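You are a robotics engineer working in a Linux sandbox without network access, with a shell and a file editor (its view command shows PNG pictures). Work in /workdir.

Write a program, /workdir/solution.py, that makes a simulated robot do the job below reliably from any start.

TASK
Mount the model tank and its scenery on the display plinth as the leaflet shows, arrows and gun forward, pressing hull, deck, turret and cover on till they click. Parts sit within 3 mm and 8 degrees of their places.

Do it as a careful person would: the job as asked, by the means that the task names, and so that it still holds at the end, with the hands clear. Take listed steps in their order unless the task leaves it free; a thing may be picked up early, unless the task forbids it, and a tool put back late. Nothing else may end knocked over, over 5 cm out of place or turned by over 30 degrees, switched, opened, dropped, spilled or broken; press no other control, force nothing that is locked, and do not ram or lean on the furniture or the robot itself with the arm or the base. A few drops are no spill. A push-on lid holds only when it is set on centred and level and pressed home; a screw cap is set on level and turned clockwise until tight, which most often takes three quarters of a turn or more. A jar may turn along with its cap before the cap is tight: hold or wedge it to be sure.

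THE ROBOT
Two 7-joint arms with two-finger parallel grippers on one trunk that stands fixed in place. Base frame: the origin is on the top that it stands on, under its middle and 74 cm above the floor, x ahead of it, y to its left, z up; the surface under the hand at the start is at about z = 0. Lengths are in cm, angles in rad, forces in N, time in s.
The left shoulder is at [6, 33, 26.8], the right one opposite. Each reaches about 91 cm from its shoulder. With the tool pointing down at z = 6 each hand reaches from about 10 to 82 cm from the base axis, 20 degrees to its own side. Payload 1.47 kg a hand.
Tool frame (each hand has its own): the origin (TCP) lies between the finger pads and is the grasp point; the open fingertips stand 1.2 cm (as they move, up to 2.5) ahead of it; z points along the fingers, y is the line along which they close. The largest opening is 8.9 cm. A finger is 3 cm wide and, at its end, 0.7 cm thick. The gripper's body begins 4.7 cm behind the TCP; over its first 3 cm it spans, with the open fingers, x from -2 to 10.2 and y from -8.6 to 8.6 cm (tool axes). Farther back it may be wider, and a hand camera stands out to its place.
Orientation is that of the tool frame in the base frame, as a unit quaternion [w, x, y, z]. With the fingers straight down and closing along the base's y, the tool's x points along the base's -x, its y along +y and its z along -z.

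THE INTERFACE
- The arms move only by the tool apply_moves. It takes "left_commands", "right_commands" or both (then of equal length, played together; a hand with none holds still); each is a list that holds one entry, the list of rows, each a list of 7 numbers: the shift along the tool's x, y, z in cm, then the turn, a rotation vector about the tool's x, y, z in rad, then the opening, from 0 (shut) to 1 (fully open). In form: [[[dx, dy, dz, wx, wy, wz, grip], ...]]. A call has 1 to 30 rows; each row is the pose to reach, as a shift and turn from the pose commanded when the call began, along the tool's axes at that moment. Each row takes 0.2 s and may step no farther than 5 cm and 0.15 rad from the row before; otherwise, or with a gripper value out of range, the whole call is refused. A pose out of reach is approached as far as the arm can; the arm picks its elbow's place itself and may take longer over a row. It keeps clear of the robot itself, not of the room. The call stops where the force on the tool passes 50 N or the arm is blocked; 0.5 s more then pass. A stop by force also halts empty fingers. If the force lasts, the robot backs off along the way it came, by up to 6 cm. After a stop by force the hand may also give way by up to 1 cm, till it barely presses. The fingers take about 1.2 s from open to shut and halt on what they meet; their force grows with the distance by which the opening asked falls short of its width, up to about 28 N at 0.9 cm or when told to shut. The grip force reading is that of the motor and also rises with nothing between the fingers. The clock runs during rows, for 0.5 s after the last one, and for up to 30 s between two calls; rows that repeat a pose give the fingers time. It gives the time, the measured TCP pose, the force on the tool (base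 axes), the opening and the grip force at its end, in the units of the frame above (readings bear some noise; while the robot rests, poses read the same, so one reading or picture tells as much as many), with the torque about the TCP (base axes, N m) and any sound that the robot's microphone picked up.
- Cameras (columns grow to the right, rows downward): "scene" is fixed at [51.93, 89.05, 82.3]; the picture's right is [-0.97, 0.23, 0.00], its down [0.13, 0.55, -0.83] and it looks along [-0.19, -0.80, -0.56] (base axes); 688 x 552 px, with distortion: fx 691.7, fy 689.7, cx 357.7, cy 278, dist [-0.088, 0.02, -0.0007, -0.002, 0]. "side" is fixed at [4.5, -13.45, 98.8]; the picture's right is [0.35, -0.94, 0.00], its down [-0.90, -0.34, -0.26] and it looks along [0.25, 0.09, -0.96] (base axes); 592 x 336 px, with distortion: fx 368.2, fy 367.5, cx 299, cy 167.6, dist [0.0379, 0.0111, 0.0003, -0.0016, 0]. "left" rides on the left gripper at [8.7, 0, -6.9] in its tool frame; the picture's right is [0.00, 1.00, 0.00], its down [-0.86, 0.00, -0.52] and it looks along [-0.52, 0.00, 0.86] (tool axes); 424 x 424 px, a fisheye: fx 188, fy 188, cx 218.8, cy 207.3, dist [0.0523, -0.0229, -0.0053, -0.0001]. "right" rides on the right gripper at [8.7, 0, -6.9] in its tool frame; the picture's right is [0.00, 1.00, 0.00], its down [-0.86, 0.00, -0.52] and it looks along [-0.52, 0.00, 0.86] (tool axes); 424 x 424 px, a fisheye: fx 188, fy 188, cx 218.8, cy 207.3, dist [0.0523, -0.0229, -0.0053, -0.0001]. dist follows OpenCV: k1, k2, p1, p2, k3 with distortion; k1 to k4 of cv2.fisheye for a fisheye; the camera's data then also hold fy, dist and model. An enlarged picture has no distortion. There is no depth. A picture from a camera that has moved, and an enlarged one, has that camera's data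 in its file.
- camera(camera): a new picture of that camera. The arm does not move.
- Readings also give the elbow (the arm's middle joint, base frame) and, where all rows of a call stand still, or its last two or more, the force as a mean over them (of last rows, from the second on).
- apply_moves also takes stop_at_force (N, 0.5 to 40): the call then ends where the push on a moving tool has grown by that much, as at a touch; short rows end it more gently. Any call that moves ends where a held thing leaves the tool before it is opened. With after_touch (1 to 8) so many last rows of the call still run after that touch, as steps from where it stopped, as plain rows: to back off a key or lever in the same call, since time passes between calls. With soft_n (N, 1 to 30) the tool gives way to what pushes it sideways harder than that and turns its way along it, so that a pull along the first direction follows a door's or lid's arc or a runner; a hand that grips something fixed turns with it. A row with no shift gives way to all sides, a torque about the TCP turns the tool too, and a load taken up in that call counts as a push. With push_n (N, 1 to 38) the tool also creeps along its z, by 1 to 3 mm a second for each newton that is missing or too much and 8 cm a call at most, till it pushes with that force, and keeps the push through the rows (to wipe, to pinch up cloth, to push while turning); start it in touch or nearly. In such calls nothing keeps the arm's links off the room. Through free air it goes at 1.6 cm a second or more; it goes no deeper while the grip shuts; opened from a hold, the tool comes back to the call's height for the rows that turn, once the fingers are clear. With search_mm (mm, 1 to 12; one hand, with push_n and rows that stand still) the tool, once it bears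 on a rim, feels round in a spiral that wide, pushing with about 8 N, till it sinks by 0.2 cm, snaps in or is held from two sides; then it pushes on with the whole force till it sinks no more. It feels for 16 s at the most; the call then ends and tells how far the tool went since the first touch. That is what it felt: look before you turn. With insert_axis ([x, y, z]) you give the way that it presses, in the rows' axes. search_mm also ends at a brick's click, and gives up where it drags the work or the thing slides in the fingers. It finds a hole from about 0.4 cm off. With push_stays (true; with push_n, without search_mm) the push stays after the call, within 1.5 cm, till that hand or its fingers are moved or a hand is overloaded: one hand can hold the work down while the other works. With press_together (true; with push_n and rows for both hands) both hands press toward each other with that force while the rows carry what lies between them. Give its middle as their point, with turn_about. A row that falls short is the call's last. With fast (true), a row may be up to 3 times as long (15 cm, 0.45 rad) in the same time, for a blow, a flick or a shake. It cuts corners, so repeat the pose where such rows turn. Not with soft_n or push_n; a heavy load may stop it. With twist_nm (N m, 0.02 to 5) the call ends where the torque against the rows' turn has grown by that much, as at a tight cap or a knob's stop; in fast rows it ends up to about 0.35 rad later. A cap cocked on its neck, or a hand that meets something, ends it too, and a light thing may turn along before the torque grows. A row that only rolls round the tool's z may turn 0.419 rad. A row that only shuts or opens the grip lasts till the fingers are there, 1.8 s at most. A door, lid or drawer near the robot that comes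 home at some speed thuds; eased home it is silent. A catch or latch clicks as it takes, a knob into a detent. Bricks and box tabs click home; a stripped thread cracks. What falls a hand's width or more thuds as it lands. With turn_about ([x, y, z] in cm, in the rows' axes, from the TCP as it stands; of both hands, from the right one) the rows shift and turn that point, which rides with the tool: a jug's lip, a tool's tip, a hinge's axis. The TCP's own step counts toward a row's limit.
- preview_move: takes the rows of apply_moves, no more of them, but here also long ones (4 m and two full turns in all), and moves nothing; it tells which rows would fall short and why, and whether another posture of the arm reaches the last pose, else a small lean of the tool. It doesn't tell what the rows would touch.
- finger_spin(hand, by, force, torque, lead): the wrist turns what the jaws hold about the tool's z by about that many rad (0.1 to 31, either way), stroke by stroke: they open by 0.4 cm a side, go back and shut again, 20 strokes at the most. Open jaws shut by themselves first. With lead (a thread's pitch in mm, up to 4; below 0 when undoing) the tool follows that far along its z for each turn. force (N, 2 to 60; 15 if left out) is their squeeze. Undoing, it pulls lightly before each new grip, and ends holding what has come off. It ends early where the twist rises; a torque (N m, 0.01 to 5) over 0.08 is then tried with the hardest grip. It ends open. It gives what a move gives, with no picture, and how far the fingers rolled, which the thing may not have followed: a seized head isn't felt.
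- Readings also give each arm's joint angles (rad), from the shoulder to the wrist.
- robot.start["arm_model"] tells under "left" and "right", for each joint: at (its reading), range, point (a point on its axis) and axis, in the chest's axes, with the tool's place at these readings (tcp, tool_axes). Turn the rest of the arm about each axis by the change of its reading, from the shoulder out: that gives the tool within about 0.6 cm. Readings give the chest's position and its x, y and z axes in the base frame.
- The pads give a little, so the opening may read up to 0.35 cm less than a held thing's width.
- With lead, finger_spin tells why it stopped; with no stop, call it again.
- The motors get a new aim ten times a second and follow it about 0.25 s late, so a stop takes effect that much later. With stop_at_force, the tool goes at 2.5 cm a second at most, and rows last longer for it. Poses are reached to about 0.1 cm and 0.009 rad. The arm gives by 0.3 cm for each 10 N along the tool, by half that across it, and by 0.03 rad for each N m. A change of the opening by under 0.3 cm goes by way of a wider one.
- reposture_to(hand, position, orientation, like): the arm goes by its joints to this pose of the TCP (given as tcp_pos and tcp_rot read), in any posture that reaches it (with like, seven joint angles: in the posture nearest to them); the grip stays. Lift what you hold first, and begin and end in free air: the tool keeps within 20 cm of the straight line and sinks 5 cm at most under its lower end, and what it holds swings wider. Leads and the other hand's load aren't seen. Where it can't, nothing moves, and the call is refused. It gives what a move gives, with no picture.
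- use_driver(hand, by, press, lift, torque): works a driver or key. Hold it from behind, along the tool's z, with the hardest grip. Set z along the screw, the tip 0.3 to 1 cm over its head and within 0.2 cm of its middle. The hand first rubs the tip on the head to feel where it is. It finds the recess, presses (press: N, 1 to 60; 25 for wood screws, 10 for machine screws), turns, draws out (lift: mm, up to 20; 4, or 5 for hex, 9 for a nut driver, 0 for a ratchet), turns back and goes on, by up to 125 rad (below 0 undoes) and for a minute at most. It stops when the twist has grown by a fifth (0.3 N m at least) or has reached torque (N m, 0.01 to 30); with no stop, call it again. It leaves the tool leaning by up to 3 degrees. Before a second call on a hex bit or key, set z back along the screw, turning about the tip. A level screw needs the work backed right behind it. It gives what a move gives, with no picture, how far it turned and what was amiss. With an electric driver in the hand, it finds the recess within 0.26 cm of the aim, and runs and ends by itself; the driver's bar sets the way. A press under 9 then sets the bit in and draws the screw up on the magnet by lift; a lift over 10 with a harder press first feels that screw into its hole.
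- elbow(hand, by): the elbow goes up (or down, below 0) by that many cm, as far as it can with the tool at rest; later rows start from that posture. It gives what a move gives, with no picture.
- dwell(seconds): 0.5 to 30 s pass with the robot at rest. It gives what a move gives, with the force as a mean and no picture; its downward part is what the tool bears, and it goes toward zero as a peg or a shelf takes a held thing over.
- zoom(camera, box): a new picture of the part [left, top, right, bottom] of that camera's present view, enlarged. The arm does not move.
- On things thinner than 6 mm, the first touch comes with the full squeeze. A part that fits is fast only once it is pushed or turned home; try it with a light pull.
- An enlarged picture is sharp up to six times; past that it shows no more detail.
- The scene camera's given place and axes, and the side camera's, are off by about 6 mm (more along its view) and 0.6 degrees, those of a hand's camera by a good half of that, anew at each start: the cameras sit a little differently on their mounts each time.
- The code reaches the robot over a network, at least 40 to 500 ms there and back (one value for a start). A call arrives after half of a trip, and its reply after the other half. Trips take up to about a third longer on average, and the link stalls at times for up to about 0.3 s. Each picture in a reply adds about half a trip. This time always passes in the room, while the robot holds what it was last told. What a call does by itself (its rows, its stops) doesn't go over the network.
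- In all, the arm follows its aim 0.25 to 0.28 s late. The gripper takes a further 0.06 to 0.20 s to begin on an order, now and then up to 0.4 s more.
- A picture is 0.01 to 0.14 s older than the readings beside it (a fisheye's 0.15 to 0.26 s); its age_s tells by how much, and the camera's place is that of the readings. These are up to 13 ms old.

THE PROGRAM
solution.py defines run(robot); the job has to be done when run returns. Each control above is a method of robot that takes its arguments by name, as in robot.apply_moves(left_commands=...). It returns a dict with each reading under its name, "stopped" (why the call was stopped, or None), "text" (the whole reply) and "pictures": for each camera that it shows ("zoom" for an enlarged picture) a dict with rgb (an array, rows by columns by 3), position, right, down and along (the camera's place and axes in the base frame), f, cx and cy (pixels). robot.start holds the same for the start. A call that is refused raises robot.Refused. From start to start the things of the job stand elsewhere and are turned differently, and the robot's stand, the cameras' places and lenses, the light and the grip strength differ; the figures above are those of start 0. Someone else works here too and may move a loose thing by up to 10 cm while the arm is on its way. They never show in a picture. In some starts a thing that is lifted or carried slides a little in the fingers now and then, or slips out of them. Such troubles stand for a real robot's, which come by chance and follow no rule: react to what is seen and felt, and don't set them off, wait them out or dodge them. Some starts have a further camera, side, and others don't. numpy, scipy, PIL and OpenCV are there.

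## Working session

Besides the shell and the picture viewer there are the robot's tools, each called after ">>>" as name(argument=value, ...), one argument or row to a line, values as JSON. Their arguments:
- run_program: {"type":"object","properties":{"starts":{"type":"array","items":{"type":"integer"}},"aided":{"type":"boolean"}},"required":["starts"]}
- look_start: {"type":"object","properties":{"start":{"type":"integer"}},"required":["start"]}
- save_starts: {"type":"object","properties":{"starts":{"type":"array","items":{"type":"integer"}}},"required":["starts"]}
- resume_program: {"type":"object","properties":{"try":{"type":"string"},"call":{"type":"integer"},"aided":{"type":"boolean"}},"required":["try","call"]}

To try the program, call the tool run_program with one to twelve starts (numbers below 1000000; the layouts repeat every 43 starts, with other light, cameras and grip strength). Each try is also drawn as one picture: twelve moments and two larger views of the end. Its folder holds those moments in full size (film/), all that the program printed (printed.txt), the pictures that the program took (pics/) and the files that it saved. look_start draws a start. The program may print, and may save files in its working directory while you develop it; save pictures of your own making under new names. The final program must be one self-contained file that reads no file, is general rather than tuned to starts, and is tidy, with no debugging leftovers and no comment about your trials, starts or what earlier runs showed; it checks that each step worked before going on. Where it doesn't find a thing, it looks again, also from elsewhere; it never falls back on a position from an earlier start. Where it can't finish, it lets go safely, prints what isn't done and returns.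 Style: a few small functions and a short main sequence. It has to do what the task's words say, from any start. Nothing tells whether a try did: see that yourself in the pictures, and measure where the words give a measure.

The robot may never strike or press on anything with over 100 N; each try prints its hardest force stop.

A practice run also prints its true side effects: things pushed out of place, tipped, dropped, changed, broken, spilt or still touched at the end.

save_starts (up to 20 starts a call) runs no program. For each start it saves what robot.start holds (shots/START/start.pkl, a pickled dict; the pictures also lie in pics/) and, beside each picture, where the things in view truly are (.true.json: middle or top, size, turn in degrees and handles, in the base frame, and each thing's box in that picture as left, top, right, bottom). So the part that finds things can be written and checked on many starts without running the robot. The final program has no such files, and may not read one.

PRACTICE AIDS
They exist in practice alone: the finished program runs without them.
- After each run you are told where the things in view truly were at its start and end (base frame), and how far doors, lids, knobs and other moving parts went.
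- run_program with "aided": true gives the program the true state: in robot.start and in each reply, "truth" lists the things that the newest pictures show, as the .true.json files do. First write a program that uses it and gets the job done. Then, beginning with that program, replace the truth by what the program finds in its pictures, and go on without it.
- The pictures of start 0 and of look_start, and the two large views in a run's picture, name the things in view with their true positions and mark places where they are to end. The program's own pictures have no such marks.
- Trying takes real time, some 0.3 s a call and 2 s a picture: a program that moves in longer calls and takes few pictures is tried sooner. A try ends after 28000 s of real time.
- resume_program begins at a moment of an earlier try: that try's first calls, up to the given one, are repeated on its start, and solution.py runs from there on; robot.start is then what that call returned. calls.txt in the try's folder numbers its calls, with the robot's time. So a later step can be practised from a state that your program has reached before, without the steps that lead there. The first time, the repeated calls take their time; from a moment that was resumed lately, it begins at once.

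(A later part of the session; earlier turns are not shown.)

```bash
cd /workdir/dev; ls; wc -l src/*; cat src/7_job.py
```

```text
a.txt
a1.py
a2.py
a3.py
am.py
b.txt
ba.py
ba1.py
ba2.py
ba3.py
build.sh
c1.py
c2.py
c3.py
cal.pkl
ck.py
cn.py
common.py
cover46.pkl
coverup.pkl
cpairs.pkl
drop.py
e1.py
e2.py
e3.py
e4.py
ed.py
flip.py
h1.py
harness.py
hullv.pkl
k1.py
k2.py
lay1.png
lay2.png
layouts.py
lg.py
m.png
m_deck.png
m_drums.png
m_hull.png
m_plate.png
m_tree.png
m_turret.png
m_wall.png
mode.py
motion.py
o1.py
o2.py
off.py
p1.py
p2.py
pairs39.pkl
par0.pkl
par8.pkl
pl.py
pl46.pkl
plinthv.pkl
plm.pkl
q1.py
q2.py
q3.py
q4.py
q5.py
q6.py
q7.py
q8.py
q9.py
r1.py
r2.py
r3.py
r4.py
r5.py
rg.sh
s2.py
s3.py
sk.py
sol.py
sol_old.py
src
src_039
src_046
src_048
st.py
stub.py
survey.py
t.png
t1.py
t2.png
tile.py
tr.py
x1.py
x2.py
x3.py
x4.py
x5.py
   81 src/1_geometry.py
  110 src/2_kit.py
  147 src/3_vision.py
  104 src/4_search.py
  264 src/5_arm.py
  108 src/6_plan.py
  441 src/7_job.py
 1255 total
# ---------------------------------------------------------------- the job

LOOKOUTS = (-60, -38, -16, 6, 28)   # y of the camera in the views that cover the table
SPREAD = 64                         # how far apart in y parts of this kit may lie
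ASIDE = (-2, 13), (9, 22), (-8, 16)  # y of the camera from a part in the two views that inspect it
SIGHTS = [(2.3, -2, 0, 10), (0.8, -4, 8, 14), (0.8, -4, -8, 14), (0, -1, 0, 10), (-0.8, -4, 8, 14), (-2.3, -2, 0, 10)]
SPIRALS = np.linspace(0.05, 0.17, 18), np.linspace(0.12, 0.35, 28)


def lookout(y):
    return np.array([27, np.clip(y, LOOKOUTS[0], LOOKOUTS[-1] + 2) - 8.7, 27, pi / 2, 0])


class Job:
    def __init__(self, robot):
        self.robot = robot
        self.left, self.right = self.arms = [Arm(robot, side) for side in ("left", "right")]
        self.plinth, *self.parts = self.kit = make_kit()
        self.arm = self.left            # the one at work
        self.bare = self.plinth.paints
        self.seats = {}                 # the mounted parts and their frames on the plinth
        self.unsure = False             # the scenery is due for a look, being complete or after a mishap
        self.places = []                # where parts lay at first
        self.searches = 0

    def use(self, arm):
        """Parks the other arm, so that this one has the table to itself."""
        if self.arm is not arm:
            self.arm.park()
            self.arm = arm

    def waiting(self):
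        return [part for part in self.parts if part not in self.seats]

    def model(self, without=None):
        """The paints of the plinth and of what is mounted on it."""
        return self.bare + [(moved(seat, piece), colour) for part, seat in self.seats.items() if part is not without
                            for piece, colour in part.paints]

    def others(self, part):
        """The rest of the kit, with the poses."""
        poses = {other: other.pose for other in self.kit if other is not part and other.pose is not None}
        return poses | {other: self.plinth.pose @ seat for other, seat in self.seats.items() if other is not part}

    def note_mounted(self, part, seat):
        self.seats[part] = seat
        self.plinth.paints = self.model()
        self.unsure = not part.clicks and all(other.clicks for other in self.waiting())
        part.tries = self.left.stalls = self.right.stalls = 0

    # ------------------------------------------------------------ looking

    def look_out(self, y):
        self.use(self.right)
        self.arm.open()
        self.arm.travel(lookout(y))

    def look(self, part, points=None):
        """A new view in which to seek the part."""
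        view = self.arm.look(points)
        if part is not self.plinth and not self.plinth.lost:
            for piece, colour in self.model(without=part):
                fill(view.backdrop, view.project(moved(self.plinth.pose, piece)), colour)
        return view

    def survey(self):
        """Notes where each part seems to be, and then makes sure."""
        for y in LOOKOUTS:
            self.look_out(y)
            view = self.arm.look()
            for part in self.kit:
                likeness, pose = next(sweep(view, part))
                if likeness > part.likeness:
                    part.likeness, part.pose = likeness, pose
        for part in sorted(self.kit, key=lambda part: part.pose[1, 3]):
            if self.among_kit(part.pose):
                part.likeness, part.pose = self.inspect(part, part.pose[:2, 3])
                if part.likeness > part.par:
                    part.known, part.lost = True, False
                    self.places.append(part.pose[:2, 3])

    def among_kit(self, pose):
        return all(abs(pose[1, 3] - y) < SPREAD for _, y in self.places)

    def inspect(self, part, place):
        """The part's likeness and pose near that place, from enlarged views from two sides."""
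        radius, reach, views = part.radius + 1.5, max(2, part.radius / 2), []
        for y in sorted(place[1] + np.array(ASIDE[self.searches % 3]), key=lambda y: norm(lookout(y) - self.arm.pose)):
            self.look_out(y)
            views.append(self.look(part, lathe((radius, 0), (radius, reach)) + (*place, 0)))
        likeness, pose = next(matches(views, part, all_ways(part, place), (reach, reach)))
        tops = {there[2, 3] + solid[:, 2].max() for other, there in self.others(part).items() if other.radius > 4
                for solid in other.solids if gap(moved(inv(there), [(*place, there[2, 3] + 1)]), solid) < part.radius + 1}
        if part.known and tops:
            starts = (likeness, pose), next(matches(views, part, all_ways(part, place, tops, 36), (3, 3)))
            better, perched = settled(views, part, max(starts, key=lambda start: start[0])[1])
            if better > likeness and moved(perched - pose, part.points)[:, 2].mean() > 0.55:
                return better, perched
        if part.known and part.ways is ONE_WAY and upright(pose) and likeness > 0.8 and not shows_top(views, part, pose):
            pose = pose @ part.lying(0, 180)
        return likeness, pose

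    def guesses(self, part):
        """Places where the part may be, beginning near where it was. Each search looks from other lookouts."""
        self.searches += 1
        for y in sorted(np.add(LOOKOUTS, 7 * (self.searches % 3 - 1)), key=lambda y: abs(y - 3 - part.pose[1, 3])):
            self.look_out(y)
            for likeness, pose in islice(sweep(self.look(part), part), 3):
                taken = any(not other.lost and other.likeness > likeness and other is not self.plinth
                            and gap(moved(inv(there), [pose[:3, 3]]), other.points) < 0.1
                            for other, there in self.others(part).items())
                if likeness > 0.55 * part.par and not taken and (self.among_kit(pose) or part.was_near(pose)):
                    yield pose[:2, 3]
        if part.known:
            yield part.pose[:2, 3]

    def find(self, part):
        """Searches the table for the part. Near where it was, a poorer match does if there is no good one."""
        finds = []
        for place in self.guesses(part):
            likeness, pose = self.inspect(part, place)
            merit = likeness / part.par + 0.1 * part.was_near(pose)
            if merit > (0.75 if part.was_near(pose) else 0.93):
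                finds.append((merit, likeness, pose))
            if merit > 1:
                break
        if not finds:
            raise Setback(f"the {part.name} did not turn up in any view")
        _, part.likeness, part.pose = max(finds, key=lambda find: find[0])
        part.known, part.lost = True, False

    def hide_mounted(self, view):
        view.hide([moved(self.plinth.pose @ seat, piece) for part, seat in self.seats.items() for piece in part.pieces])
        return view

    def measure(self, part):
        """Measures the part from where the hand is."""
        if on_end(part, part.pose):     # it has just been set there
            return
        view = self.look(part, moved(part.pose, np.vstack(part.pieces)))
        turns = [shifted(part.pose, 0, 0, turn) for turn in np.radians([0] if part.ways is ANY_WAY else range(-8, 9, 2))]
        likeness, pose = next(matches([view], part, turns, (2.5, 2.5)))
        part.lost = likeness < min(part.par, part.likeness) - 0.3 or norm(pose[:2, 3] - part.pose[:2, 3]) > 1.8
        if part.lost:
            raise Setback(f"the {part.name} was no longer there")
        if part.on_table():
            fits = [fit(self.hide_mounted(view), part, start) for start in (pose, part.pose)]
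            pose = max(fits, key=lambda fitted: support(view, part, fitted))
        part.pose = pose

    def in_seat(self, part):
        pose = self.plinth.pose @ self.seats[part]
        return next(matches([self.look(part, moved(pose, part.points))], part, [pose], (0.3, 0.3)))[0] > 0.38

    def review(self):
        """Looks whether the scenery is still in its seats. What is not has to be mounted again."""
        missing = [part for part in self.seats if not part.clicks]
        for aside in (*ASIDE[0], ASIDE[2][0]):
            if missing:
                self.look_out(self.plinth.pose[1, 3] + aside)
                self.measure(self.plinth)
                missing = [part for part in missing if not self.in_seat(part)]
        for part in missing:
            part.pose, part.lost = self.plinth.pose @ self.seats.pop(part), True
        self.plinth.paints, self.unsure = self.model(), False

    def calibrate(self):
        """Finds how the arm's camera sits, from views of the plinth from several sides."""
        arm, middle, views = self.arm, self.plinth.pose[:2, 3], []
        arm.open()
        for twist, *place in SIGHTS[::1 if arm.pose[3] > arm.azimuth(arm.pose) else -1]:
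            yaw = atan2(*(middle - arm.base)[::-1]) + twist
            sight = arm.easy_near(np.r_[moved(frame(*middle, 0, yaw), place), yaw, 0])
            if arm.reaches(arm.route(arm.pose, sight, arm.shape())):
                arm.travel(sight)
                views.append(self.hide_mounted(arm.look(moved(self.plinth.pose, self.plinth.points))))
        if len(views) < 4:
            arm.stalls += 1
            raise Setback(f"the {arm.side} arm could not look at the plinth from all sides")
        pose = fit_mount(views, self.plinth, self.plinth.pose)
        if min(support(view, self.plinth, pose) for view in views) < 0.35:
            arm.mount_error[:] = 0
            self.plinth.lost = True
            raise Setback("the views of the plinth do not agree")
        self.plinth.pose, arm.calibrated = pose, True

    # ------------------------------------------------------------ planning

    def crowding(self, part, hand, opening):
        """Grows as the hand at that frame comes near the room or other parts."""
        points = moved(hand, hand_points(opening))
        cost = room_cost(points, max(LEAFLET_FOOT, hand[0, 3] + 3)) + 20 * max(0, 0.6 - moved(hand, BODY)[:, 2].min())
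        for other, pose in self.others(part).items():
            if norm(pose[:2, 3] - hand[:2, 3]) < 35:
                room = min(gap(moved(inv(pose), points), solid) for solid in other.solids)
                cost += max(0, 1 - room) + 40 * np.clip(-room, 0, 0.25)
        return cost

    def ranked(self, part, pose, carries):
        """The carries of the part from that pose by either arm, as (cost, arm, carry), easiest first."""
        options = []
        for carry in carries:
            ends = pose @ carry.grip, carry.goal @ carry.grip
            cost = carry.cost + sum(self.crowding(part, end, carry.opening(play)) for end, play in zip(ends, (1.6, 0.8)))
            for arm in self.arms:
                strain = sum(arm.strain(arm.unwound(hand_pose(end))) for end in ends)
                options.append((cost + strain + 0.8 * (arm is self.left) + arm.distrust(ends[0]), arm, carry))
        return sorted(options, key=lambda option: option[0])

    def choose(self, part, carries, limit):
        """Puts the arm to work that can do one of the carries most easily, and gives that carry, if any."""
        for cost, arm, carry in self.ranked(part, part.pose, carries)[:20]:
            if cost < limit:
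                self.use(arm)
                if not arm.calibrated and not on_end(part, part.pose):
                    self.calibrate()
                pick, place = (arm.unwound(hand_pose(end @ carry.grip)) for end in (part.pose, carry.goal))
                empty = hand_points(carry.opening())
                loaded = np.vstack([empty, moved(inv(carry.grip), part.points)])
                across = arm.route(above(pick, loaded), above(place, loaded), loaded) if carry.width else []
                arm.open(carry.opening())
                beyond = pick + np.r_[0.02 * (arm.base - pick[:2]), -0.5, 0, 0]
                if arm.reaches([*arm.route(arm.pose, hover(part, pick, empty), empty), beyond, *across, raised(place, -0.3)]):
                    return carry

    def onward(self, part, pose):
        """The carries that take the part on from that pose: to its seat, or first onto its foot."""
        if upright(pose):
            return seatings(part, self.plinth.pose)
        if not part.clear:
            return list(rightings(part, pose))
        carries = list(swings(part, pose))
        for carry in carries:
            carry.cost += 3 * max(0, 3 - self.clearance(part, carry.goal))
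            carry.cost += self.prospect(part, carry.goal) if on_end(part, carry.goal) else 0
        return carries

    def prospect(self, part, pose):
        """How hard it will be to take the part on from that pose."""
        options = self.ranked(part, pose, self.onward(part, pose)[::3]) if part.on_table() else [[0]]
        return options[0][0] if options else 30

    def clearance(self, part, pose):
        """How far the part at that pose would keep from everything else."""
        spots = moved(pose, part.spots)
        return min(*room_gaps(spots, LEAFLET_FOOT + 4),
                   *(gap(moved(inv(there), spots), solid) for other, there in self.others(part).items() for solid in other.solids))

    def handy_places(self, part):
        """Free places among those of the kit from which the part is easy to take on, as (cost, frame)."""
        lie = inv(level_under(part, part.pose)) @ part.pose
        poses = [frame(*(one + other) / 2, 0, turn * pi / 4) @ lie
                 for one, other in combinations_with_replacement(self.places, 2) for turn in range(8)]
        poses.sort(key=lambda pose: 0.15 * abs(pose[0, 3] - LANE) - min(self.clearance(part, pose), 7))
        options = [(self.prospect(part, pose) + 0.01 * norm(pose - part.pose), pose)
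                   for pose in poses[:60] if self.clearance(part, pose) > 1]
        return sorted(options, key=lambda option: option[0])[:8]

    def open_places(self, part):
        """Places near the part, with more room, to which it can slide, as (cost, frame)."""
        options = []
        for turn in np.arange(16) * pi / 8:
            way = [shifted(part.pose, far * cos(turn), far * sin(turn), 0) for far in np.linspace(0, 6, 5)]
            rooms = np.array([self.clearance(part, pose) for pose in way])
            blocked = np.maximum(0, min(rooms[0], 0.5) - rooms).sum()
            outward = norm(way[-1][:2, 3] - np.mean(self.places, axis=0))
            cramped = max(0, 4 - rooms[-1]) + 0.5 * max(0, 12 - room_gaps(moved(way[-1], part.spots))[1:].min())
            options.append((10 * blocked + cramped + 0.3 * min(20, self.prospect(part, way[-1])) + 0.1 * outward, way[-1]))
        return sorted(options, key=lambda option: option[0])[:5]

    # ------------------------------------------------------------ handling

    def aim(self, part, carry):
        """The hand's pose on the part."""
        return self.arm.pose + difference(hand_pose(part.pose @ carry.grip), self.arm.pose)

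    def approach(self, part, carry):
        """Brings the hand down to just over its pose on the part."""
        arm = self.arm
        arm.tried.append(part.pose @ carry.grip)
        arm.travel(hover(part, self.aim(part, carry), arm.shape()))
        self.measure(part)
        arm.move(hover(part, self.aim(part, carry), arm.shape()))
        if arm.move(raised(self.aim(part, carry), 0.5), step=0.5, stop_at_force=4):
            raise Setback(f"the fingers met something on their way down to the {part.name}")

    def pick(self, part, carry):
        arm = self.arm
        self.approach(part, carry)
        if part.on_table():
            self.measure(part)
        arm.move(self.aim(part, carry), step=0.15, stop_at_force=3)
        arm.open(0)
        slack = 0.4 if part.on_table() and upright(part.pose) else 0.6 * carry.width
        if not carry.width - slack < arm.opening < carry.width + min(slack, 1):
            raise Setback(f"the fingers did not close on the {part.name}")
        shift = (inv(arm.at) @ part.pose - inv(carry.grip))[:3, 3]     # the pads centre and square the part
        arm.ease()
        if arm.move(raised(arm.pose, 0.8), step=0.3, stop_at_force=8):
            raise Setback(f"the {part.name} did not come up")
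        if not part.on_table():
            arm.open(0)
            arm.ease()
        arm.load, arm.hold = part, frame(shift[0], 0, shift[2]) @ inv(carry.grip)
        arm.rise()

    def drag(self, part, carry):
        arm, way = self.arm, np.r_[(carry.goal - part.pose)[:3, 3], 0, 0]
        self.approach(part, carry)
        arm.touch(above(raised(arm.pose, -2), arm.shape(), 0.6))
        arm.push(np.linspace(arm.pose, arm.pose + way, 20), 3)
        part.pose, part.lost = carry.goal, True
        arm.rise()

    def put_down(self, goal):
        arm, part = self.arm, self.arm.load
        pose = above(arm.unwound(hand_pose(goal @ inv(arm.hold))), arm.shape(), 0)
        arm.travel(above(pose, arm.shape()))
        if not arm.move(raised(pose, 1), step=0.4, stop_at_force=3):
            arm.touch(pose)
        part.pose, part.lost = goal, not on_end(part, goal)
        arm.release()

    def sink(self, part, home):
        """Feels for the ground beside the pocket, then works the part in. Tells whether it went in."""
        arm, aside = self.arm, home + np.r_[-0.3 * np.sign(part.seat[1]) * self.plinth.pose[:2, 1], 0, 0, 0]
        arm.move(raised(aside, arm.pose[2] - home[2]))
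        ground = arm.touch(aside)
        arm.move(raised(aside, ground + 0.25), raised(home, ground + 0.25), step=0.2)
        for radii in (None, *SPIRALS):
            if radii is not None:
                arm.wiggle(home, radii, 2)
            if arm.touch(home) < ground - 0.65 * part.depth:
                return True
        return False

    def press(self, part, home):
        """Presses on the part's top with the fingertips."""
        arm, top = self.arm, raised(home, part.solids[0][:, 2].max() - part.grip)
        arm.move(raised(top, 1.1), step=1)
        arm.open(part.width - 1.5)
        arm.touch(top, 8)
        arm.move(raised(top, 1.1), step=1)
        arm.open(part.width + 2)

    def click(self, part, home, due):
        """Works the part onto its seat and presses it. Tells whether it clicked, and else grips it again."""
        arm, self.arm.load = self.arm, None
        arm.open(arm.opening - 0.17)    # a light grip lets it settle
        for radii in (None, *SPIRALS):
            if arm.clicks < due and radii is not None:
                arm.wiggle(home, radii, 1.5)
            if arm.clicks < due:
                arm.touch(home, 3)
        arm.open(part.width + 0.8)
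        if arm.clicks < due:
            self.press(part, home)
        if arm.clicks < due:
            arm.move(raised(home, 0.15), step=0.3, stop_at_force=3)
            arm.open(0)
            arm.ease()
            arm.load = part
        return arm.clicks >= due

    def insert(self, part, seat):
        def home():
            return arm.unwound(hand_pose(self.plinth.pose @ seat @ frame(ahead) @ inv(arm.hold)))

        arm, due = self.arm, self.arm.clicks + 1
        for ahead in 0, 0.3, -0.3:
            sight = above(np.r_[home()[:4], np.clip(home()[4], -0.25, 0.45)], arm.shape())
            arm.travel(sight if sight[4] == home()[4] else arm.easy_near(sight))
            self.measure(self.plinth)
            arm.move(above(home(), arm.shape()))
            if not arm.move(raised(home(), part.depth + 0.9), step=0.4, stop_at_force=3):
                if self.click(part, home(), due) if part.clicks else self.sink(part, home()):
                    self.note_mounted(part, seat)
                    return arm.release()
            arm.rise()
        raise Setback(f"the {part.name} did not go into its seat")

    def advance(self, part):
        """Takes the part to its seat if it can, and else to where that will be easier."""
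        plinth = self.plinth.pose
        direct = part.on_table() and self.choose(part, self.onward(part, part.pose), 25 if on_end(part, part.pose) else 9)
        carry = (direct or self.choose(part, shifts(part, self.handy_places(part)), 9 if part.on_table() else 18)
                 or self.choose(part, drags(part, self.open_places(part)), 40))
        if not carry:
            raise Setback(f"no arm can take the {part.name} from where it lies")
        if not carry.width:
            return self.drag(part, carry)
        self.pick(part, carry)
        if direct and upright(part.pose):
            return self.insert(part, inv(plinth) @ carry.goal)
        self.put_down(carry.goal)

    def tackle(self, part):
        """Looks for whatever is in doubt, and goes on with the part if it is still the next one."""
        if not self.places:
            self.survey()
        for thing in self.plinth, part:
            if thing.lost:
                self.find(thing)
        if self.unsure and part.on_table():
            self.review()
        if part is self.waiting()[0]:
            self.advance(part)

    def recover(self, part):
        """Puts back what the hand holds, and gets it clear."""
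        part.lost = self.unsure = True
        if self.arm.load:
            self.arm.rise()
            self.put_down(part.pose)
        else:
            self.arm.release()

    def attempt(self, step, *arguments):
        """Tells whether the step went through."""
        try:
            step(*arguments)
        except (Setback, self.robot.Refused) as setback:
            print(f"Setback: {setback}.")
            return False
        return True

    def work_on(self, part):
        """One try with the part. Tells whether the job can go on."""
        part.tries += 1
        return part.tries <= 14 and (self.attempt(self.tackle, part) or any(self.attempt(self.recover, part) for _ in range(3)))


def run(robot):
    job = Job(robot)
    while job.waiting() and job.work_on(job.waiting()[0]):
        pass
    if job.arm.load:
        job.attempt(job.arm.abandon)
    job.attempt(job.arm.park)
    undone = ", ".join(part.name for part in job.waiting())
    print(f"Not mounted: {undone}." if undone else "All parts are mounted.")
```

```bash
cd /workdir/dev; cat src/5_arm.py; cat build.sh; cat harness.py
```

```text
# ---------------------------------------------------------------- the arms

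FULL_OPENING = 8.9
BASES = {"left": np.array([6, 33]), "right": np.array([6, -33])}
PARKED = {"left": (44, 48, 46, 0, 0), "right": (14, -70, 30, -1.4, 0)}
EASY_JOINTS = [0, -0.3, 0, 2.1, 0, 1.3, 0]
POSTS, POST_RADIUS = [(0, 0), *BASES.values()], 6.5     # the robot's mast and columns
LANE = 31           # x of the free lane between the robot and the leaflet
LEAFLET_FOOT = 43   # the leaflet is taken to lean back from here unless a part shows that there is more room
CARRY = 7.4         # hand and load travel this high, above all parts

PROFILE = [(3.7, -15), (3, -9), (2.4, -4.8), (0, -4.8), (-2.4, -4.8), (-2.7, -7), (-3, -10), (-3.7, -15), (-4.5, -22)]
BODY = mirrored(*[(x, y, z) for x, z in PROFILE for y in (0, 2.6, 5.2)],                       # the gripper's housing,
                (-5.7, 1.6, -8.4), (-5.7, 0, -8.4), (-5.7, 1.6, -12),                          # its plug
                (9.8, 2, -6.7), (9.8, 0, -6.7), (11, 2, -8.8), (7, 1.5, -7), (4.5, 1.5, -7))   # and its camera


def fingertip(opening):
    """How far the fingertips stand ahead of the TCP."""
    return sqrt(5.5 ** 2 - (opening / 2 - 0.9) ** 2) - 3


def fingers(opening):
    tip, half = fingertip(opening), opening / 2
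    profile = [(half, tip), (half + 0.35, tip), (half + 0.7, tip), (half + 1.15, tip - 0.9), (half + 1.6, tip - 1.8),
               (half + 2.5, -1.5), (5.2 + 0.4 * opening, -4), (half, -2), (half, 0)]
    finger = np.array([(x, y, z) for x in np.linspace(-1.5, 1.5, 7) for y, z in profile])
    return [finger, finger * [1, -1, 1]]


def hand_points(opening):
    return np.vstack([*fingers(opening), BODY])


def room_gaps(points, foot=LEAFLET_FOOT):
    """How far the points keep from the robot's posts and the leaflet."""
    leaflet = (foot + 0.7 * points[:, 2] - points[:, 0]).min()
    return np.array([leaflet, *(norm(points[:, :2] - post, axis=1).min() - POST_RADIUS for post in POSTS)])


def room_cost(points, foot=LEAFLET_FOOT):
    return np.maximum(0, 1 - room_gaps(points, foot)) @ (2, 2, 3, 3)


def above(pose, shape, height=CARRY):
    """The pose raised till all of the shape that rides on the tool is at least that high."""
    return raised(pose, max(0, height - moved(hand_frame(pose), shape)[:, 2].min()))


class Arm:
    def __init__(self, robot, side):
        self.robot, self.side, self.base = robot, side, BASES[side]
        self.lens = robot.start["pictures"][side]
        self.white = np.median(self.lens["rgb"][-55:-25, 180:260], axis=(0, 1))     # the gripper's white body
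        self.mount_error, self.calibrated = np.zeros(6), False
        self.bias = np.eye(4)       # from the TCP's reading to where the camera's data put it
        self.grip, self.clicks = 1.0, 0     # clicks counts the catches that took, less those that gave way
        self.load, self.hold = None, None   # the held part and its frame in the tool's
        self.tried = []             # the frames at which it has set out to grip
        self.stalls, self.tangled = 0, False    # how often it has fallen short, and whether it just has
        self.locate(robot.start)

    def locate(self, reply):
        """Takes the hand's pose from the readings alone."""
        self.read(reply)
        self.aim = self.at          # the commanded frame, from which rows count
        self.doubt = 0.01           # its variance
        self.pose = hand_pose(self.at)
        roll = reply[f"{self.side}_joint angles"][6]
        wound = self.azimuth(self.pose) + (roll if self.side == "left" else -roll)
        self.pose[3] = wound + wrap(self.pose[3] - wound)

    def read(self, reply):
        w, *vector = reply[f"{self.side}_tcp_rot"]
        self.at = nudge([*reply[f"{self.side}_tcp_pos"], *Rotation.from_quat([*vector, w]).as_rotvec()]) @ self.bias
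        self.opening = float(np.clip(reply[f"{self.side}_width"], 0, FULL_OPENING))
        self.elbow_height = reply[f"{self.side}_elbow"][2]
        self.clicks += str(reply.get("heard")).count("snap") - str(reply.get("heard")).count("pop")

    def shape(self):
        """Points of the hand and its load, in the tool frame."""
        return np.vstack([hand_points(self.opening), *self.load_pieces()])

    def load_pieces(self):
        return [moved(self.hold, piece) for piece in self.load.solids] if self.load else []

    def wrist(self, pose):
        """Where the wrist is from the shoulder."""
        x, y, z, yaw, tilt = pose
        return np.r_[(x, y) - self.base, z - 26.8] + 24.7 * np.r_[-sin(tilt) * cos(yaw), -sin(tilt) * sin(yaw), cos(tilt)]

    def azimuth(self, pose):
        return atan2(*self.wrist(pose)[1::-1])

    def unwound(self, pose):
        """The same pose, with its yaw counted so that the wrist is turned by less than half a turn."""
        return np.r_[pose[:3], self.azimuth(pose) + wrap(pose[3] - self.azimuth(pose)), pose[4]]

    def strain(self, pose):
        """Grows as the pose folds, stretches or twists the arm, or lays it against the mast or a column."""
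        wrist, twist = self.wrist(pose), abs(pose[3] - self.azimuth(pose))
        mast = norm(self.base + wrist[:2] * np.clip(-self.base @ wrist[:2] / (wrist[:2] @ wrist[:2]), 0, 1))
        other = norm(wrist[:2] + (0, 2 * self.base[1]))
        column = min(norm(0.64 * pose[:2] + 0.36 * (self.base + wrist[:2]) - base) for base in BASES.values())
        excess = np.maximum(0, (21 - norm(wrist[:2]), norm(wrist) - 64, 10 * (twist - 2.4),
                                13 - mast, 23 - other, 3 * (13 - column)))
        return 0.3 * excess @ excess + 0.1 * twist

    def distrust(self, hand):
        """Grows with each stall of the arm, and with each earlier try to grip at that frame."""
        return 1.5 * (self.stalls + sum(norm((hand - earlier) * (8, 8, 8, 0.5)) < 1.2 for earlier in self.tried))

    def easy_near(self, pose):
        """The pose, shifted as little as it takes to make it easy and clear of the room."""
        def cost(shift):
            trial = pose + shift
            return 0.2 * norm(shift) + self.strain(trial) + 3 * room_cost(moved(hand_frame(trial), shape))

        shape = self.shape()
        return pose + min(((x, y, 0, 0, 0) for x, y in product(range(-21, 22, 3), repeat=2)), key=cost)

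    def route(self, start, goal, shape):
        """Poses that lead up, across and down to the goal, by way of the lane where that is clearer."""
        goal, level = self.unwound(goal), min(max(start[2], goal[2]), 24)
        twists = [pose[3] - self.azimuth(pose) for pose in (start, goal)]

        def across(*vias):
            corners = np.array([start[:2], *vias, goal[:2]])
            poses = np.linspace(start, goal, 7)
            poses[:, 2] = np.maximum(poses[:, 2], level)
            for axis in (0, 1):
                poses[:, axis] = np.interp(range(7), np.linspace(0, 6, len(corners)), corners[:, axis])
            for pose in poses:
                pose[3] = np.clip(pose[3], *(self.azimuth(pose) + np.r_[min(-2.5, *twists), max(2.5, *twists)]))
            return poses

        def cost(poses):
            worst = max(self.strain(pose) + 3 * room_cost(moved(hand_frame(pose), shape)) for pose in poses)
            return worst + 0.02 * norm(np.diff(poses[:, :2], axis=0), axis=1).sum()

        ways = [across(), across((LANE, (start[1] + goal[1]) / 2)), across((LANE, start[1]), (LANE, goal[1]))]
        return [*min(ways, key=cost), goal]

    def rows(self, poses):
        rows, last = [], np.array([0, 0, 0, 1.0])
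        for pose in poses:
            step = inv(self.aim) @ hand_frame(pose)
            turn = Rotation.from_matrix(step[:3, :3]).as_quat()
            last = turn if turn @ last > 0 else -turn
            vector = last[:3] * 2 * atan2(norm(last[:3]), last[3]) / (norm(last[:3]) + 1e-12)
            rows.append([float(value) for value in (*step[:3, 3], *vector, self.grip)])
        return {f"{self.side}_commands": [rows]}

    def reaches(self, poses):
        try:
            return "every row is in reach" in self.robot.preview_move(**self.rows(poses))["text"]
        except self.robot.Refused:
            return False

    def play(self, poses, **limits):
        """One call of rows. Tells whether it was stopped on the way."""
        reply = self.robot.apply_moves(**self.rows(poses), **limits)
        self.read(reply)
        nearest = min(poses, key=lambda pose: norm(hand_frame(pose) - self.at))
        self.track(nearest if reply["stopped"] else poses[-1], "push_n" in limits)
        if self.load and self.opening < self.grip * FULL_OPENING + 0.1:
            part, self.load = self.load, None
            part.pose = frame(*self.pose[:2])
            raise Setback(f"the {part.name} slipped out of the fingers")
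        if any("out of reach" in key for key in reply) and not reply["stopped"] and norm(self.pose - poses[-1]) > 0.3:
            self.stalls, self.tangled = self.stalls + 1, True
            raise Setback(f"the {self.side} arm fell short")
        return bool(reply["stopped"])

    def track(self, expected, crept=False):
        """Updates the commanded frame, weighing where it should be against where the hand has landed."""
        miss = difference(hand_pose(self.at), expected)
        astray = crept or norm(miss[:3]) > 0.3 or norm(miss[3:]) > 0.02
        self.doubt += astray + (0.003 * norm(expected - self.pose)) ** 2 + 0.012 ** 2
        trust = self.doubt / (self.doubt + 0.05 ** 2)
        self.doubt *= 1 - trust
        self.aim = hand_frame(expected) @ nudge(trust * change_of(inv(hand_frame(expected)) @ self.at))
        self.pose = expected + miss * astray

    def move(self, *goals, step=4.0, **limits):
        """Goes through the goals in straight lines and comes to rest. Tells whether it was stopped."""
        poses = [self.pose]
        for goal in goals:
            change = goal - poses[-1]
            count = int(max(norm(change[:3]) / step, norm(change[3:]) / 0.13)) + 1
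            poses.extend(np.linspace(poses[-1], goal, count + 1)[1:])
        poses = poses[1:] + poses[-1:] * 2
        return any(self.play(poses[i:i + 30], **limits) for i in range(0, len(poses), 30))

    def untangle(self):
        """Goes by its joints to an easy posture over the lane."""
        with suppress(Setback):
            self.move(above(self.pose, self.shape(), CARRY + 6))
        self.tangled = False
        self.locate(self.robot.reposture_to(hand=self.side, position=[LANE + 3, 0.8 * float(self.base[1]), 28],
                                            orientation=[0, 1, 0, 0], like=EASY_JOINTS))

    def travel(self, goal):
        if self.tangled:
            self.untangle()
        if self.elbow_height < 41:
            self.read(self.robot.elbow(hand=self.side, by=20))
        if self.move(*self.route(self.pose, np.array(goal, float), self.shape())):
            raise Setback(f"the {self.side} arm was stopped on its way")

    def rise(self):
        self.move(above(self.pose, self.shape()), step=1.5)

    def touch(self, goal, force=1.5):
        """Creeps toward the goal till the hand bears on something. Gives its height over the goal."""
        self.move(raised(goal, -0.3), step=0.05, stop_at_force=force)
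        return self.at[2, 3] - goal[2]

    def push(self, poses, force):
        """Goes through the poses while it pushes down."""
        self.play(poses, push_n=force, insert_axis=(-self.aim[2, :3]).tolist())

    def wiggle(self, centre, radii, force):
        """Pushes down lightly while it goes round the centre in a spiral."""
        spiral = [centre[:2] + radius * np.r_[cos(0.7 * i), sin(0.7 * i)] for i, radius in enumerate([*radii, 0, 0])]
        self.push([np.r_[place, self.pose[2], centre[3:]] for place in spiral], force)

    def park(self):
        self.travel(PARKED[self.side])

    def open(self, opening=FULL_OPENING):
        before, self.grip = self.grip, min(1.0, opening / FULL_OPENING)
        if self.grip != before:
            self.read(self.robot.apply_moves(**{f"{self.side}_commands": [[[0, 0, 0, 0, 0, 0, self.grip]]]}))

    def ease(self):
        """Eases the shut fingers to a grip that suits a small part."""
        self.open(max(self.opening - 0.62, 0.6 * self.opening))

    def release(self):
        self.load = None
        self.open(self.opening + 0.8)
        self.rise()

    def abandon(self):
        """Lowers the load where it is and lets go."""
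        self.move(raised(self.pose, -moved(self.at, self.shape())[:, 2].min()), step=0.3, stop_at_force=3)
        self.release()

    def look(self, points=None):
        """A new picture, enlarged round the points if any are given."""
        if points is None:
            picture = self.robot.camera(camera=self.side)["pictures"][self.side]
        else:
            edges = zoom_box(self.lens, self.at @ MOUNT @ nudge(self.mount_error), points)
            picture = self.robot.zoom(camera=self.side, box=edges)["pictures"]["zoom"]
        view = View(picture, self.white, self.mount_error)
        opaque = fingers(self.opening) + ([] if self.load and self.load.clear else self.load_pieces())
        view.hide([moved(view.hand, piece) for piece in opaque])
        offset = nudge(change_of(inv(self.at) @ view.hand))
        self.bias, self.at, self.aim = self.bias @ offset, self.at @ offset, self.aim @ offset
        return view


#!/bin/bash
# build.sh [extra files...] -> /workdir/solution.py ; also dev/sol.py (clean)
cd /workdir/dev; cat src/*.py > sol.py; cat sol.py "$@" > ../solution.py; python3 -c "import ast;ast.parse(open('/workdir/solution.py').read())"; wc -l sol.py


# ================================================================ DEV HARNESS
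import pickle, time, traceback, builtins
TN={'plinth':'display plinth','wall':'miniature brick wall','name plate':'name plate','drums':'miniature oil drums','tree':'miniature fir tree','hull':'tracked lower hull','deck':'model deck','turret':'model turret','cover':'clear display cover'}
TRUTH={}; PICS=[]; LOG=[]; CALLS=[0]; JOB=[]; TAG=['']; AIDED=[0]
np.set_printoptions(precision=3,suppress=True,linewidth=200)
def log(*a): LOG.append('[%d] '%CALLS[0]+' '.join(str(x) for x in a))
def print(*a): log('PRINT',*a,'%.2f'%LAST[0][0] if 'no longer' in a[0] else ''); builtins.print(*a)
def true_pose(name):
    t=TRUTH.get(TN[name])
    if t is None: return None
    return frame(*t['centre'][:2],max(0,t['foot_top_z'][0]) if t['foot_top_z'][0]>.3 else 0,np.radians(t['yaw']))@frame({'hull':.08,'turret':2.9}.get(name,0))
def brief(T): return None if T is None else np.r_[T[:3,3],np.degrees(Rotation.from_matrix(T[:3,:3]).as_euler('ZYX'))].round(2)
def tr(name):
    t=TRUTH.get(TN[name]); return None if t is None else (t['centre'],t['yaw'],t['tilt'],t['foot_top_z'])
class Spy:
    def __init__(s,robot):
        s.last=dict(robot.start); s.robot=robot; s.start=robot.start; s.Refused=robot.Refused; s.note(robot.start)
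    def note(s,o):
        for t in o.get('truth') or []:
            old=TRUTH.get(t['name']); held=[TN[a.load.name] for j in JOB for a in j.arms if a.load]
            if old and t['name'] in TN.values() and t['name'] not in held and (norm(np.subtract(old['centre'],t['centre']))>.19): (t['name']==TN['plinth'] or not any(TN[p.name]==t['name'] for j in JOB for p in j.seats)) and log('MOVED',t['name'],old['centre'],old['yaw'],'->',t['centre'],t['yaw'],t['tilt'])
            TRUTH[t['name']]=t
    def __getattr__(s,name):
        def call(**kw):
            o=getattr(s.robot,name)(**kw)
            if name=='preview_move':
                if 'every row' not in o['text']: log('preview',list(kw)[0][:5],o['text'][28:110].replace('\n',' '))
                return o
            CALLS[0]+=1; s.note(o); s.last.update(o)
            for sd in ('left','right'):
                if sd+'_commands' in kw and o[sd+'_elbow'][2]<34: log('WARN elbow',sd,o[sd+'_elbow'],o[sd+'_tcp_pos'],o[sd+'_joint angles'])
            if 'leant' in o['text']: log('WARN',[l for l in o['text'].split('\n') if 'leant' in l])
            side=next((k.split('_')[0] for k in kw if k.endswith('_commands')),None)
            if side and (o['stopped'] and 'force on the tool changed' not in o['stopped'] or o.get('heard') and o['heard']!='snap' or any('out of reach' in k for k in o) or VERBOSE):
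                log('  ',side,np.array(o[side+'_tcp_pos']),'F',o[side+'_force'],'w',o[side+'_width'],str(o['stopped'])[:70],'HEARD '+str(o['heard']) if o.get('heard') else '',['SHORT' for k in o if 'out of reach' in k] or '')
            return o
        return call
VERBOSE=False
def wrap_method(cls,name,after=None,before=None):
    f=getattr(cls,name)
    def g(self,*a,**k):
        if before: before(self,*a,**k)
        r=f(self,*a,**k)
        if after: after(self,r,*a,**k)
        return r
    setattr(cls,name,g)
def keep(arm,view,*a,**k):
    p=dict(view.picture); p['rgb']=cv2.imencode('.png',p['rgb'])[1]
    st=[f.name for f in traceback.extract_stack() if f.name not in('g','keep','run','<module>')][-4:]
    PICS.append(dict(pic=p,side=arm.side,call=CALLS[0],opening=arm.opening,truth=dict(TRUTH),err=arm.mount_error,load=arm.load and arm.load.name,hold=arm.hold,stack=st,tag=TAG[0],poses={q.name:q.pose for q in JOB[0].kit}))
wrap_method(Arm,'look',keep)
wrap_method(Job,'__init__',lambda j,r,*a:JOB.append(j))
wrap_method(Job,'calibrate',lambda j,r:log('calibrated',j.arm.side,j.arm.mount_error,err(j.plinth)))
wrap_method(Job,'work_on',lambda j,r,p:p in j.seats and (AIDED[0] and j.arm.look(moved(j.others(None)[p],p.points)),log('DONE',p.name,rel(p))) or not r and log('GAVE UP',p.name,tr(p.name)),lambda j,p,*a:TAG[0]!=p.name and (TAG.__setitem__(0,p.name),log('=====',p.name,'t',getattr(j.right.robot,'last',{}).get('time_s') if CALLS[0] else 0)))
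wrap_method(Job,'drag',lambda j,r,p,c:log('DRAGGED',brief(c.goal)[:3],tr(p.name)))
wrap_method(Job,'in_seat',lambda j,r,p:(not r or LAST[0][0]<.6) and log('WARN in_seat',p.name,'%.2f'%LAST[0][0],rel(p)))
wrap_method(Arm,'untangle',lambda a,r:log('WARN untangled',a.side))
def err(p,pose=None):
    t=true_pose(p.name); pose=p.pose if pose is None else pose
    if t is None: return brief(pose).tolist()
    if tr(p.name)[2]>5 or not upright(pose): return brief(level_under(p,pose))[:4].tolist(),'up' if upright(pose) else 'lying',tr(p.name)
    return 'err',brief(inv(t)@pose)[:4].tolist()
wrap_method(Job,'inspect',lambda j,r,p,pl:log('inspect',p.name,pl.round(0),'%.2f'%r[0],'LOW' if r[0]<p.par else '',err(p,r[1])))
LAST=[0]
_matches=matches
def matches(*a):
    for x in _matches(*a): LAST[0]=x; yield x
wrap_method(Job,'measure',lambda j,r,p:log('measure',p.name,'%.2f'%LAST[0][0],'fit moved %.2f'%norm((p.pose-LAST[0][1])[:2,3]),err(p)))
wrap_method(Job,'choose',lambda j,r,p,c,l:log('choose',l,r and (j.arm.side,hand_pose(p.pose@r.grip).round(2).tolist(),hand_pose(r.goal@r.grip).round(2).tolist(),round(j.ranked(p,p.pose,[r])[0][0],1))))
wrap_method(Job,'pick',lambda j,r,p,c:log('picked w',j.arm.opening,j.arm.robot.last[j.arm.side+'_finger_force'],round(j.arm.grip*8.9,2)))
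wrap_method(Job,'put_down',lambda j,r,g:log('put_down',brief(g),tr(TAG[0])))
wrap_method(Arm,'touch',lambda a,r,g,f=0:log('   touch %.2f'%r,a.robot.last[a.side+'_force'],a.clicks,rel(next(p for p in JOB[0].kit if p.name==TAG[0]))))
wrap_method(Arm,'wiggle',lambda a,r,g,rr,f:log('   wiggle %d %.2f'%(len(rr),a.at[2,3]-g[2]),a.clicks))
wrap_method(Job,'press',lambda j,r,p,h:log('PRESSED',p.name,j.arm.clicks,rel(p)))
def rel(p):
    if true_pose('plinth') is None or true_pose(p.name) is None: return ''
    return 'off',(brief(inv(true_pose('plinth')@frame(*p.seat))@true_pose(p.name))[:4]).tolist(),'tilt',tr(p.name)[2]
HELD={}
def after_play(arm,r,poses,**k):
    if arm.load and TN[arm.load.name] in TRUTH:
        t=TRUTH[TN[arm.load.name]]; p=np.r_[moved(inv(arm.at),t['centre']),t['tilt']]
        old=HELD.get(id(arm.load))
        if old is None or old[1]!=GRASPS[0] or abs(p-old[0])[:3].max()>.17 or abs(p-old[0])[3]>1:
            if old is not None and old[1]==GRASPS[0]: log('SLID',arm.load.name,(p-old[0]).round(2),'hand tilt %.2f'%arm.pose[4],'z %.1f'%arm.pose[2],'tilt',t['tilt'])
            HELD[id(arm.load)]=(p,GRASPS[0])
    if r and 'stop_at_force' in k and 'touch' not in [f.name for f in traceback.extract_stack()]: log('WARN guard',(arm.at[:3,3]-poses[-1][:3]).round(2),k['stop_at_force'],'F',arm.robot.last[arm.side+'_force'])
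GRASPS=[0]
def after_open(arm,r,w=9):
    if 'click'==traceback.extract_stack()[-3].name and w<arm.opening-.05: log('light grip',arm.robot.last[arm.side+'_finger_force'])
    if w==0:
        GRASPS[0]+=1
        for q in JOB[0].kit:
            t=TRUTH.get(TN[q.name])
            if t: HELD[id(q)]=(np.r_[moved(inv(arm.at),t['centre']),t['tilt']],GRASPS[0])
wrap_method(Arm,'play',after_play); wrap_method(Arm,'open',after_open)
_run=run
def run(robot):
    t=time.time(); c=time.process_time(); AIDED[0]='truth' in robot.start
    try: _run(Spy(robot))
    except Exception: log('CRASH',traceback.format_exc()); builtins.print('CRASH')
    finally:
        log('END real %.0f cpu %.0f pics %d'%(time.time()-t,time.process_time()-c,len(PICS)))
        open('log.txt','w').write('\n'.join(LOG)+'\n'); pickle.dump(PICS,open('views.pkl','wb'))
```

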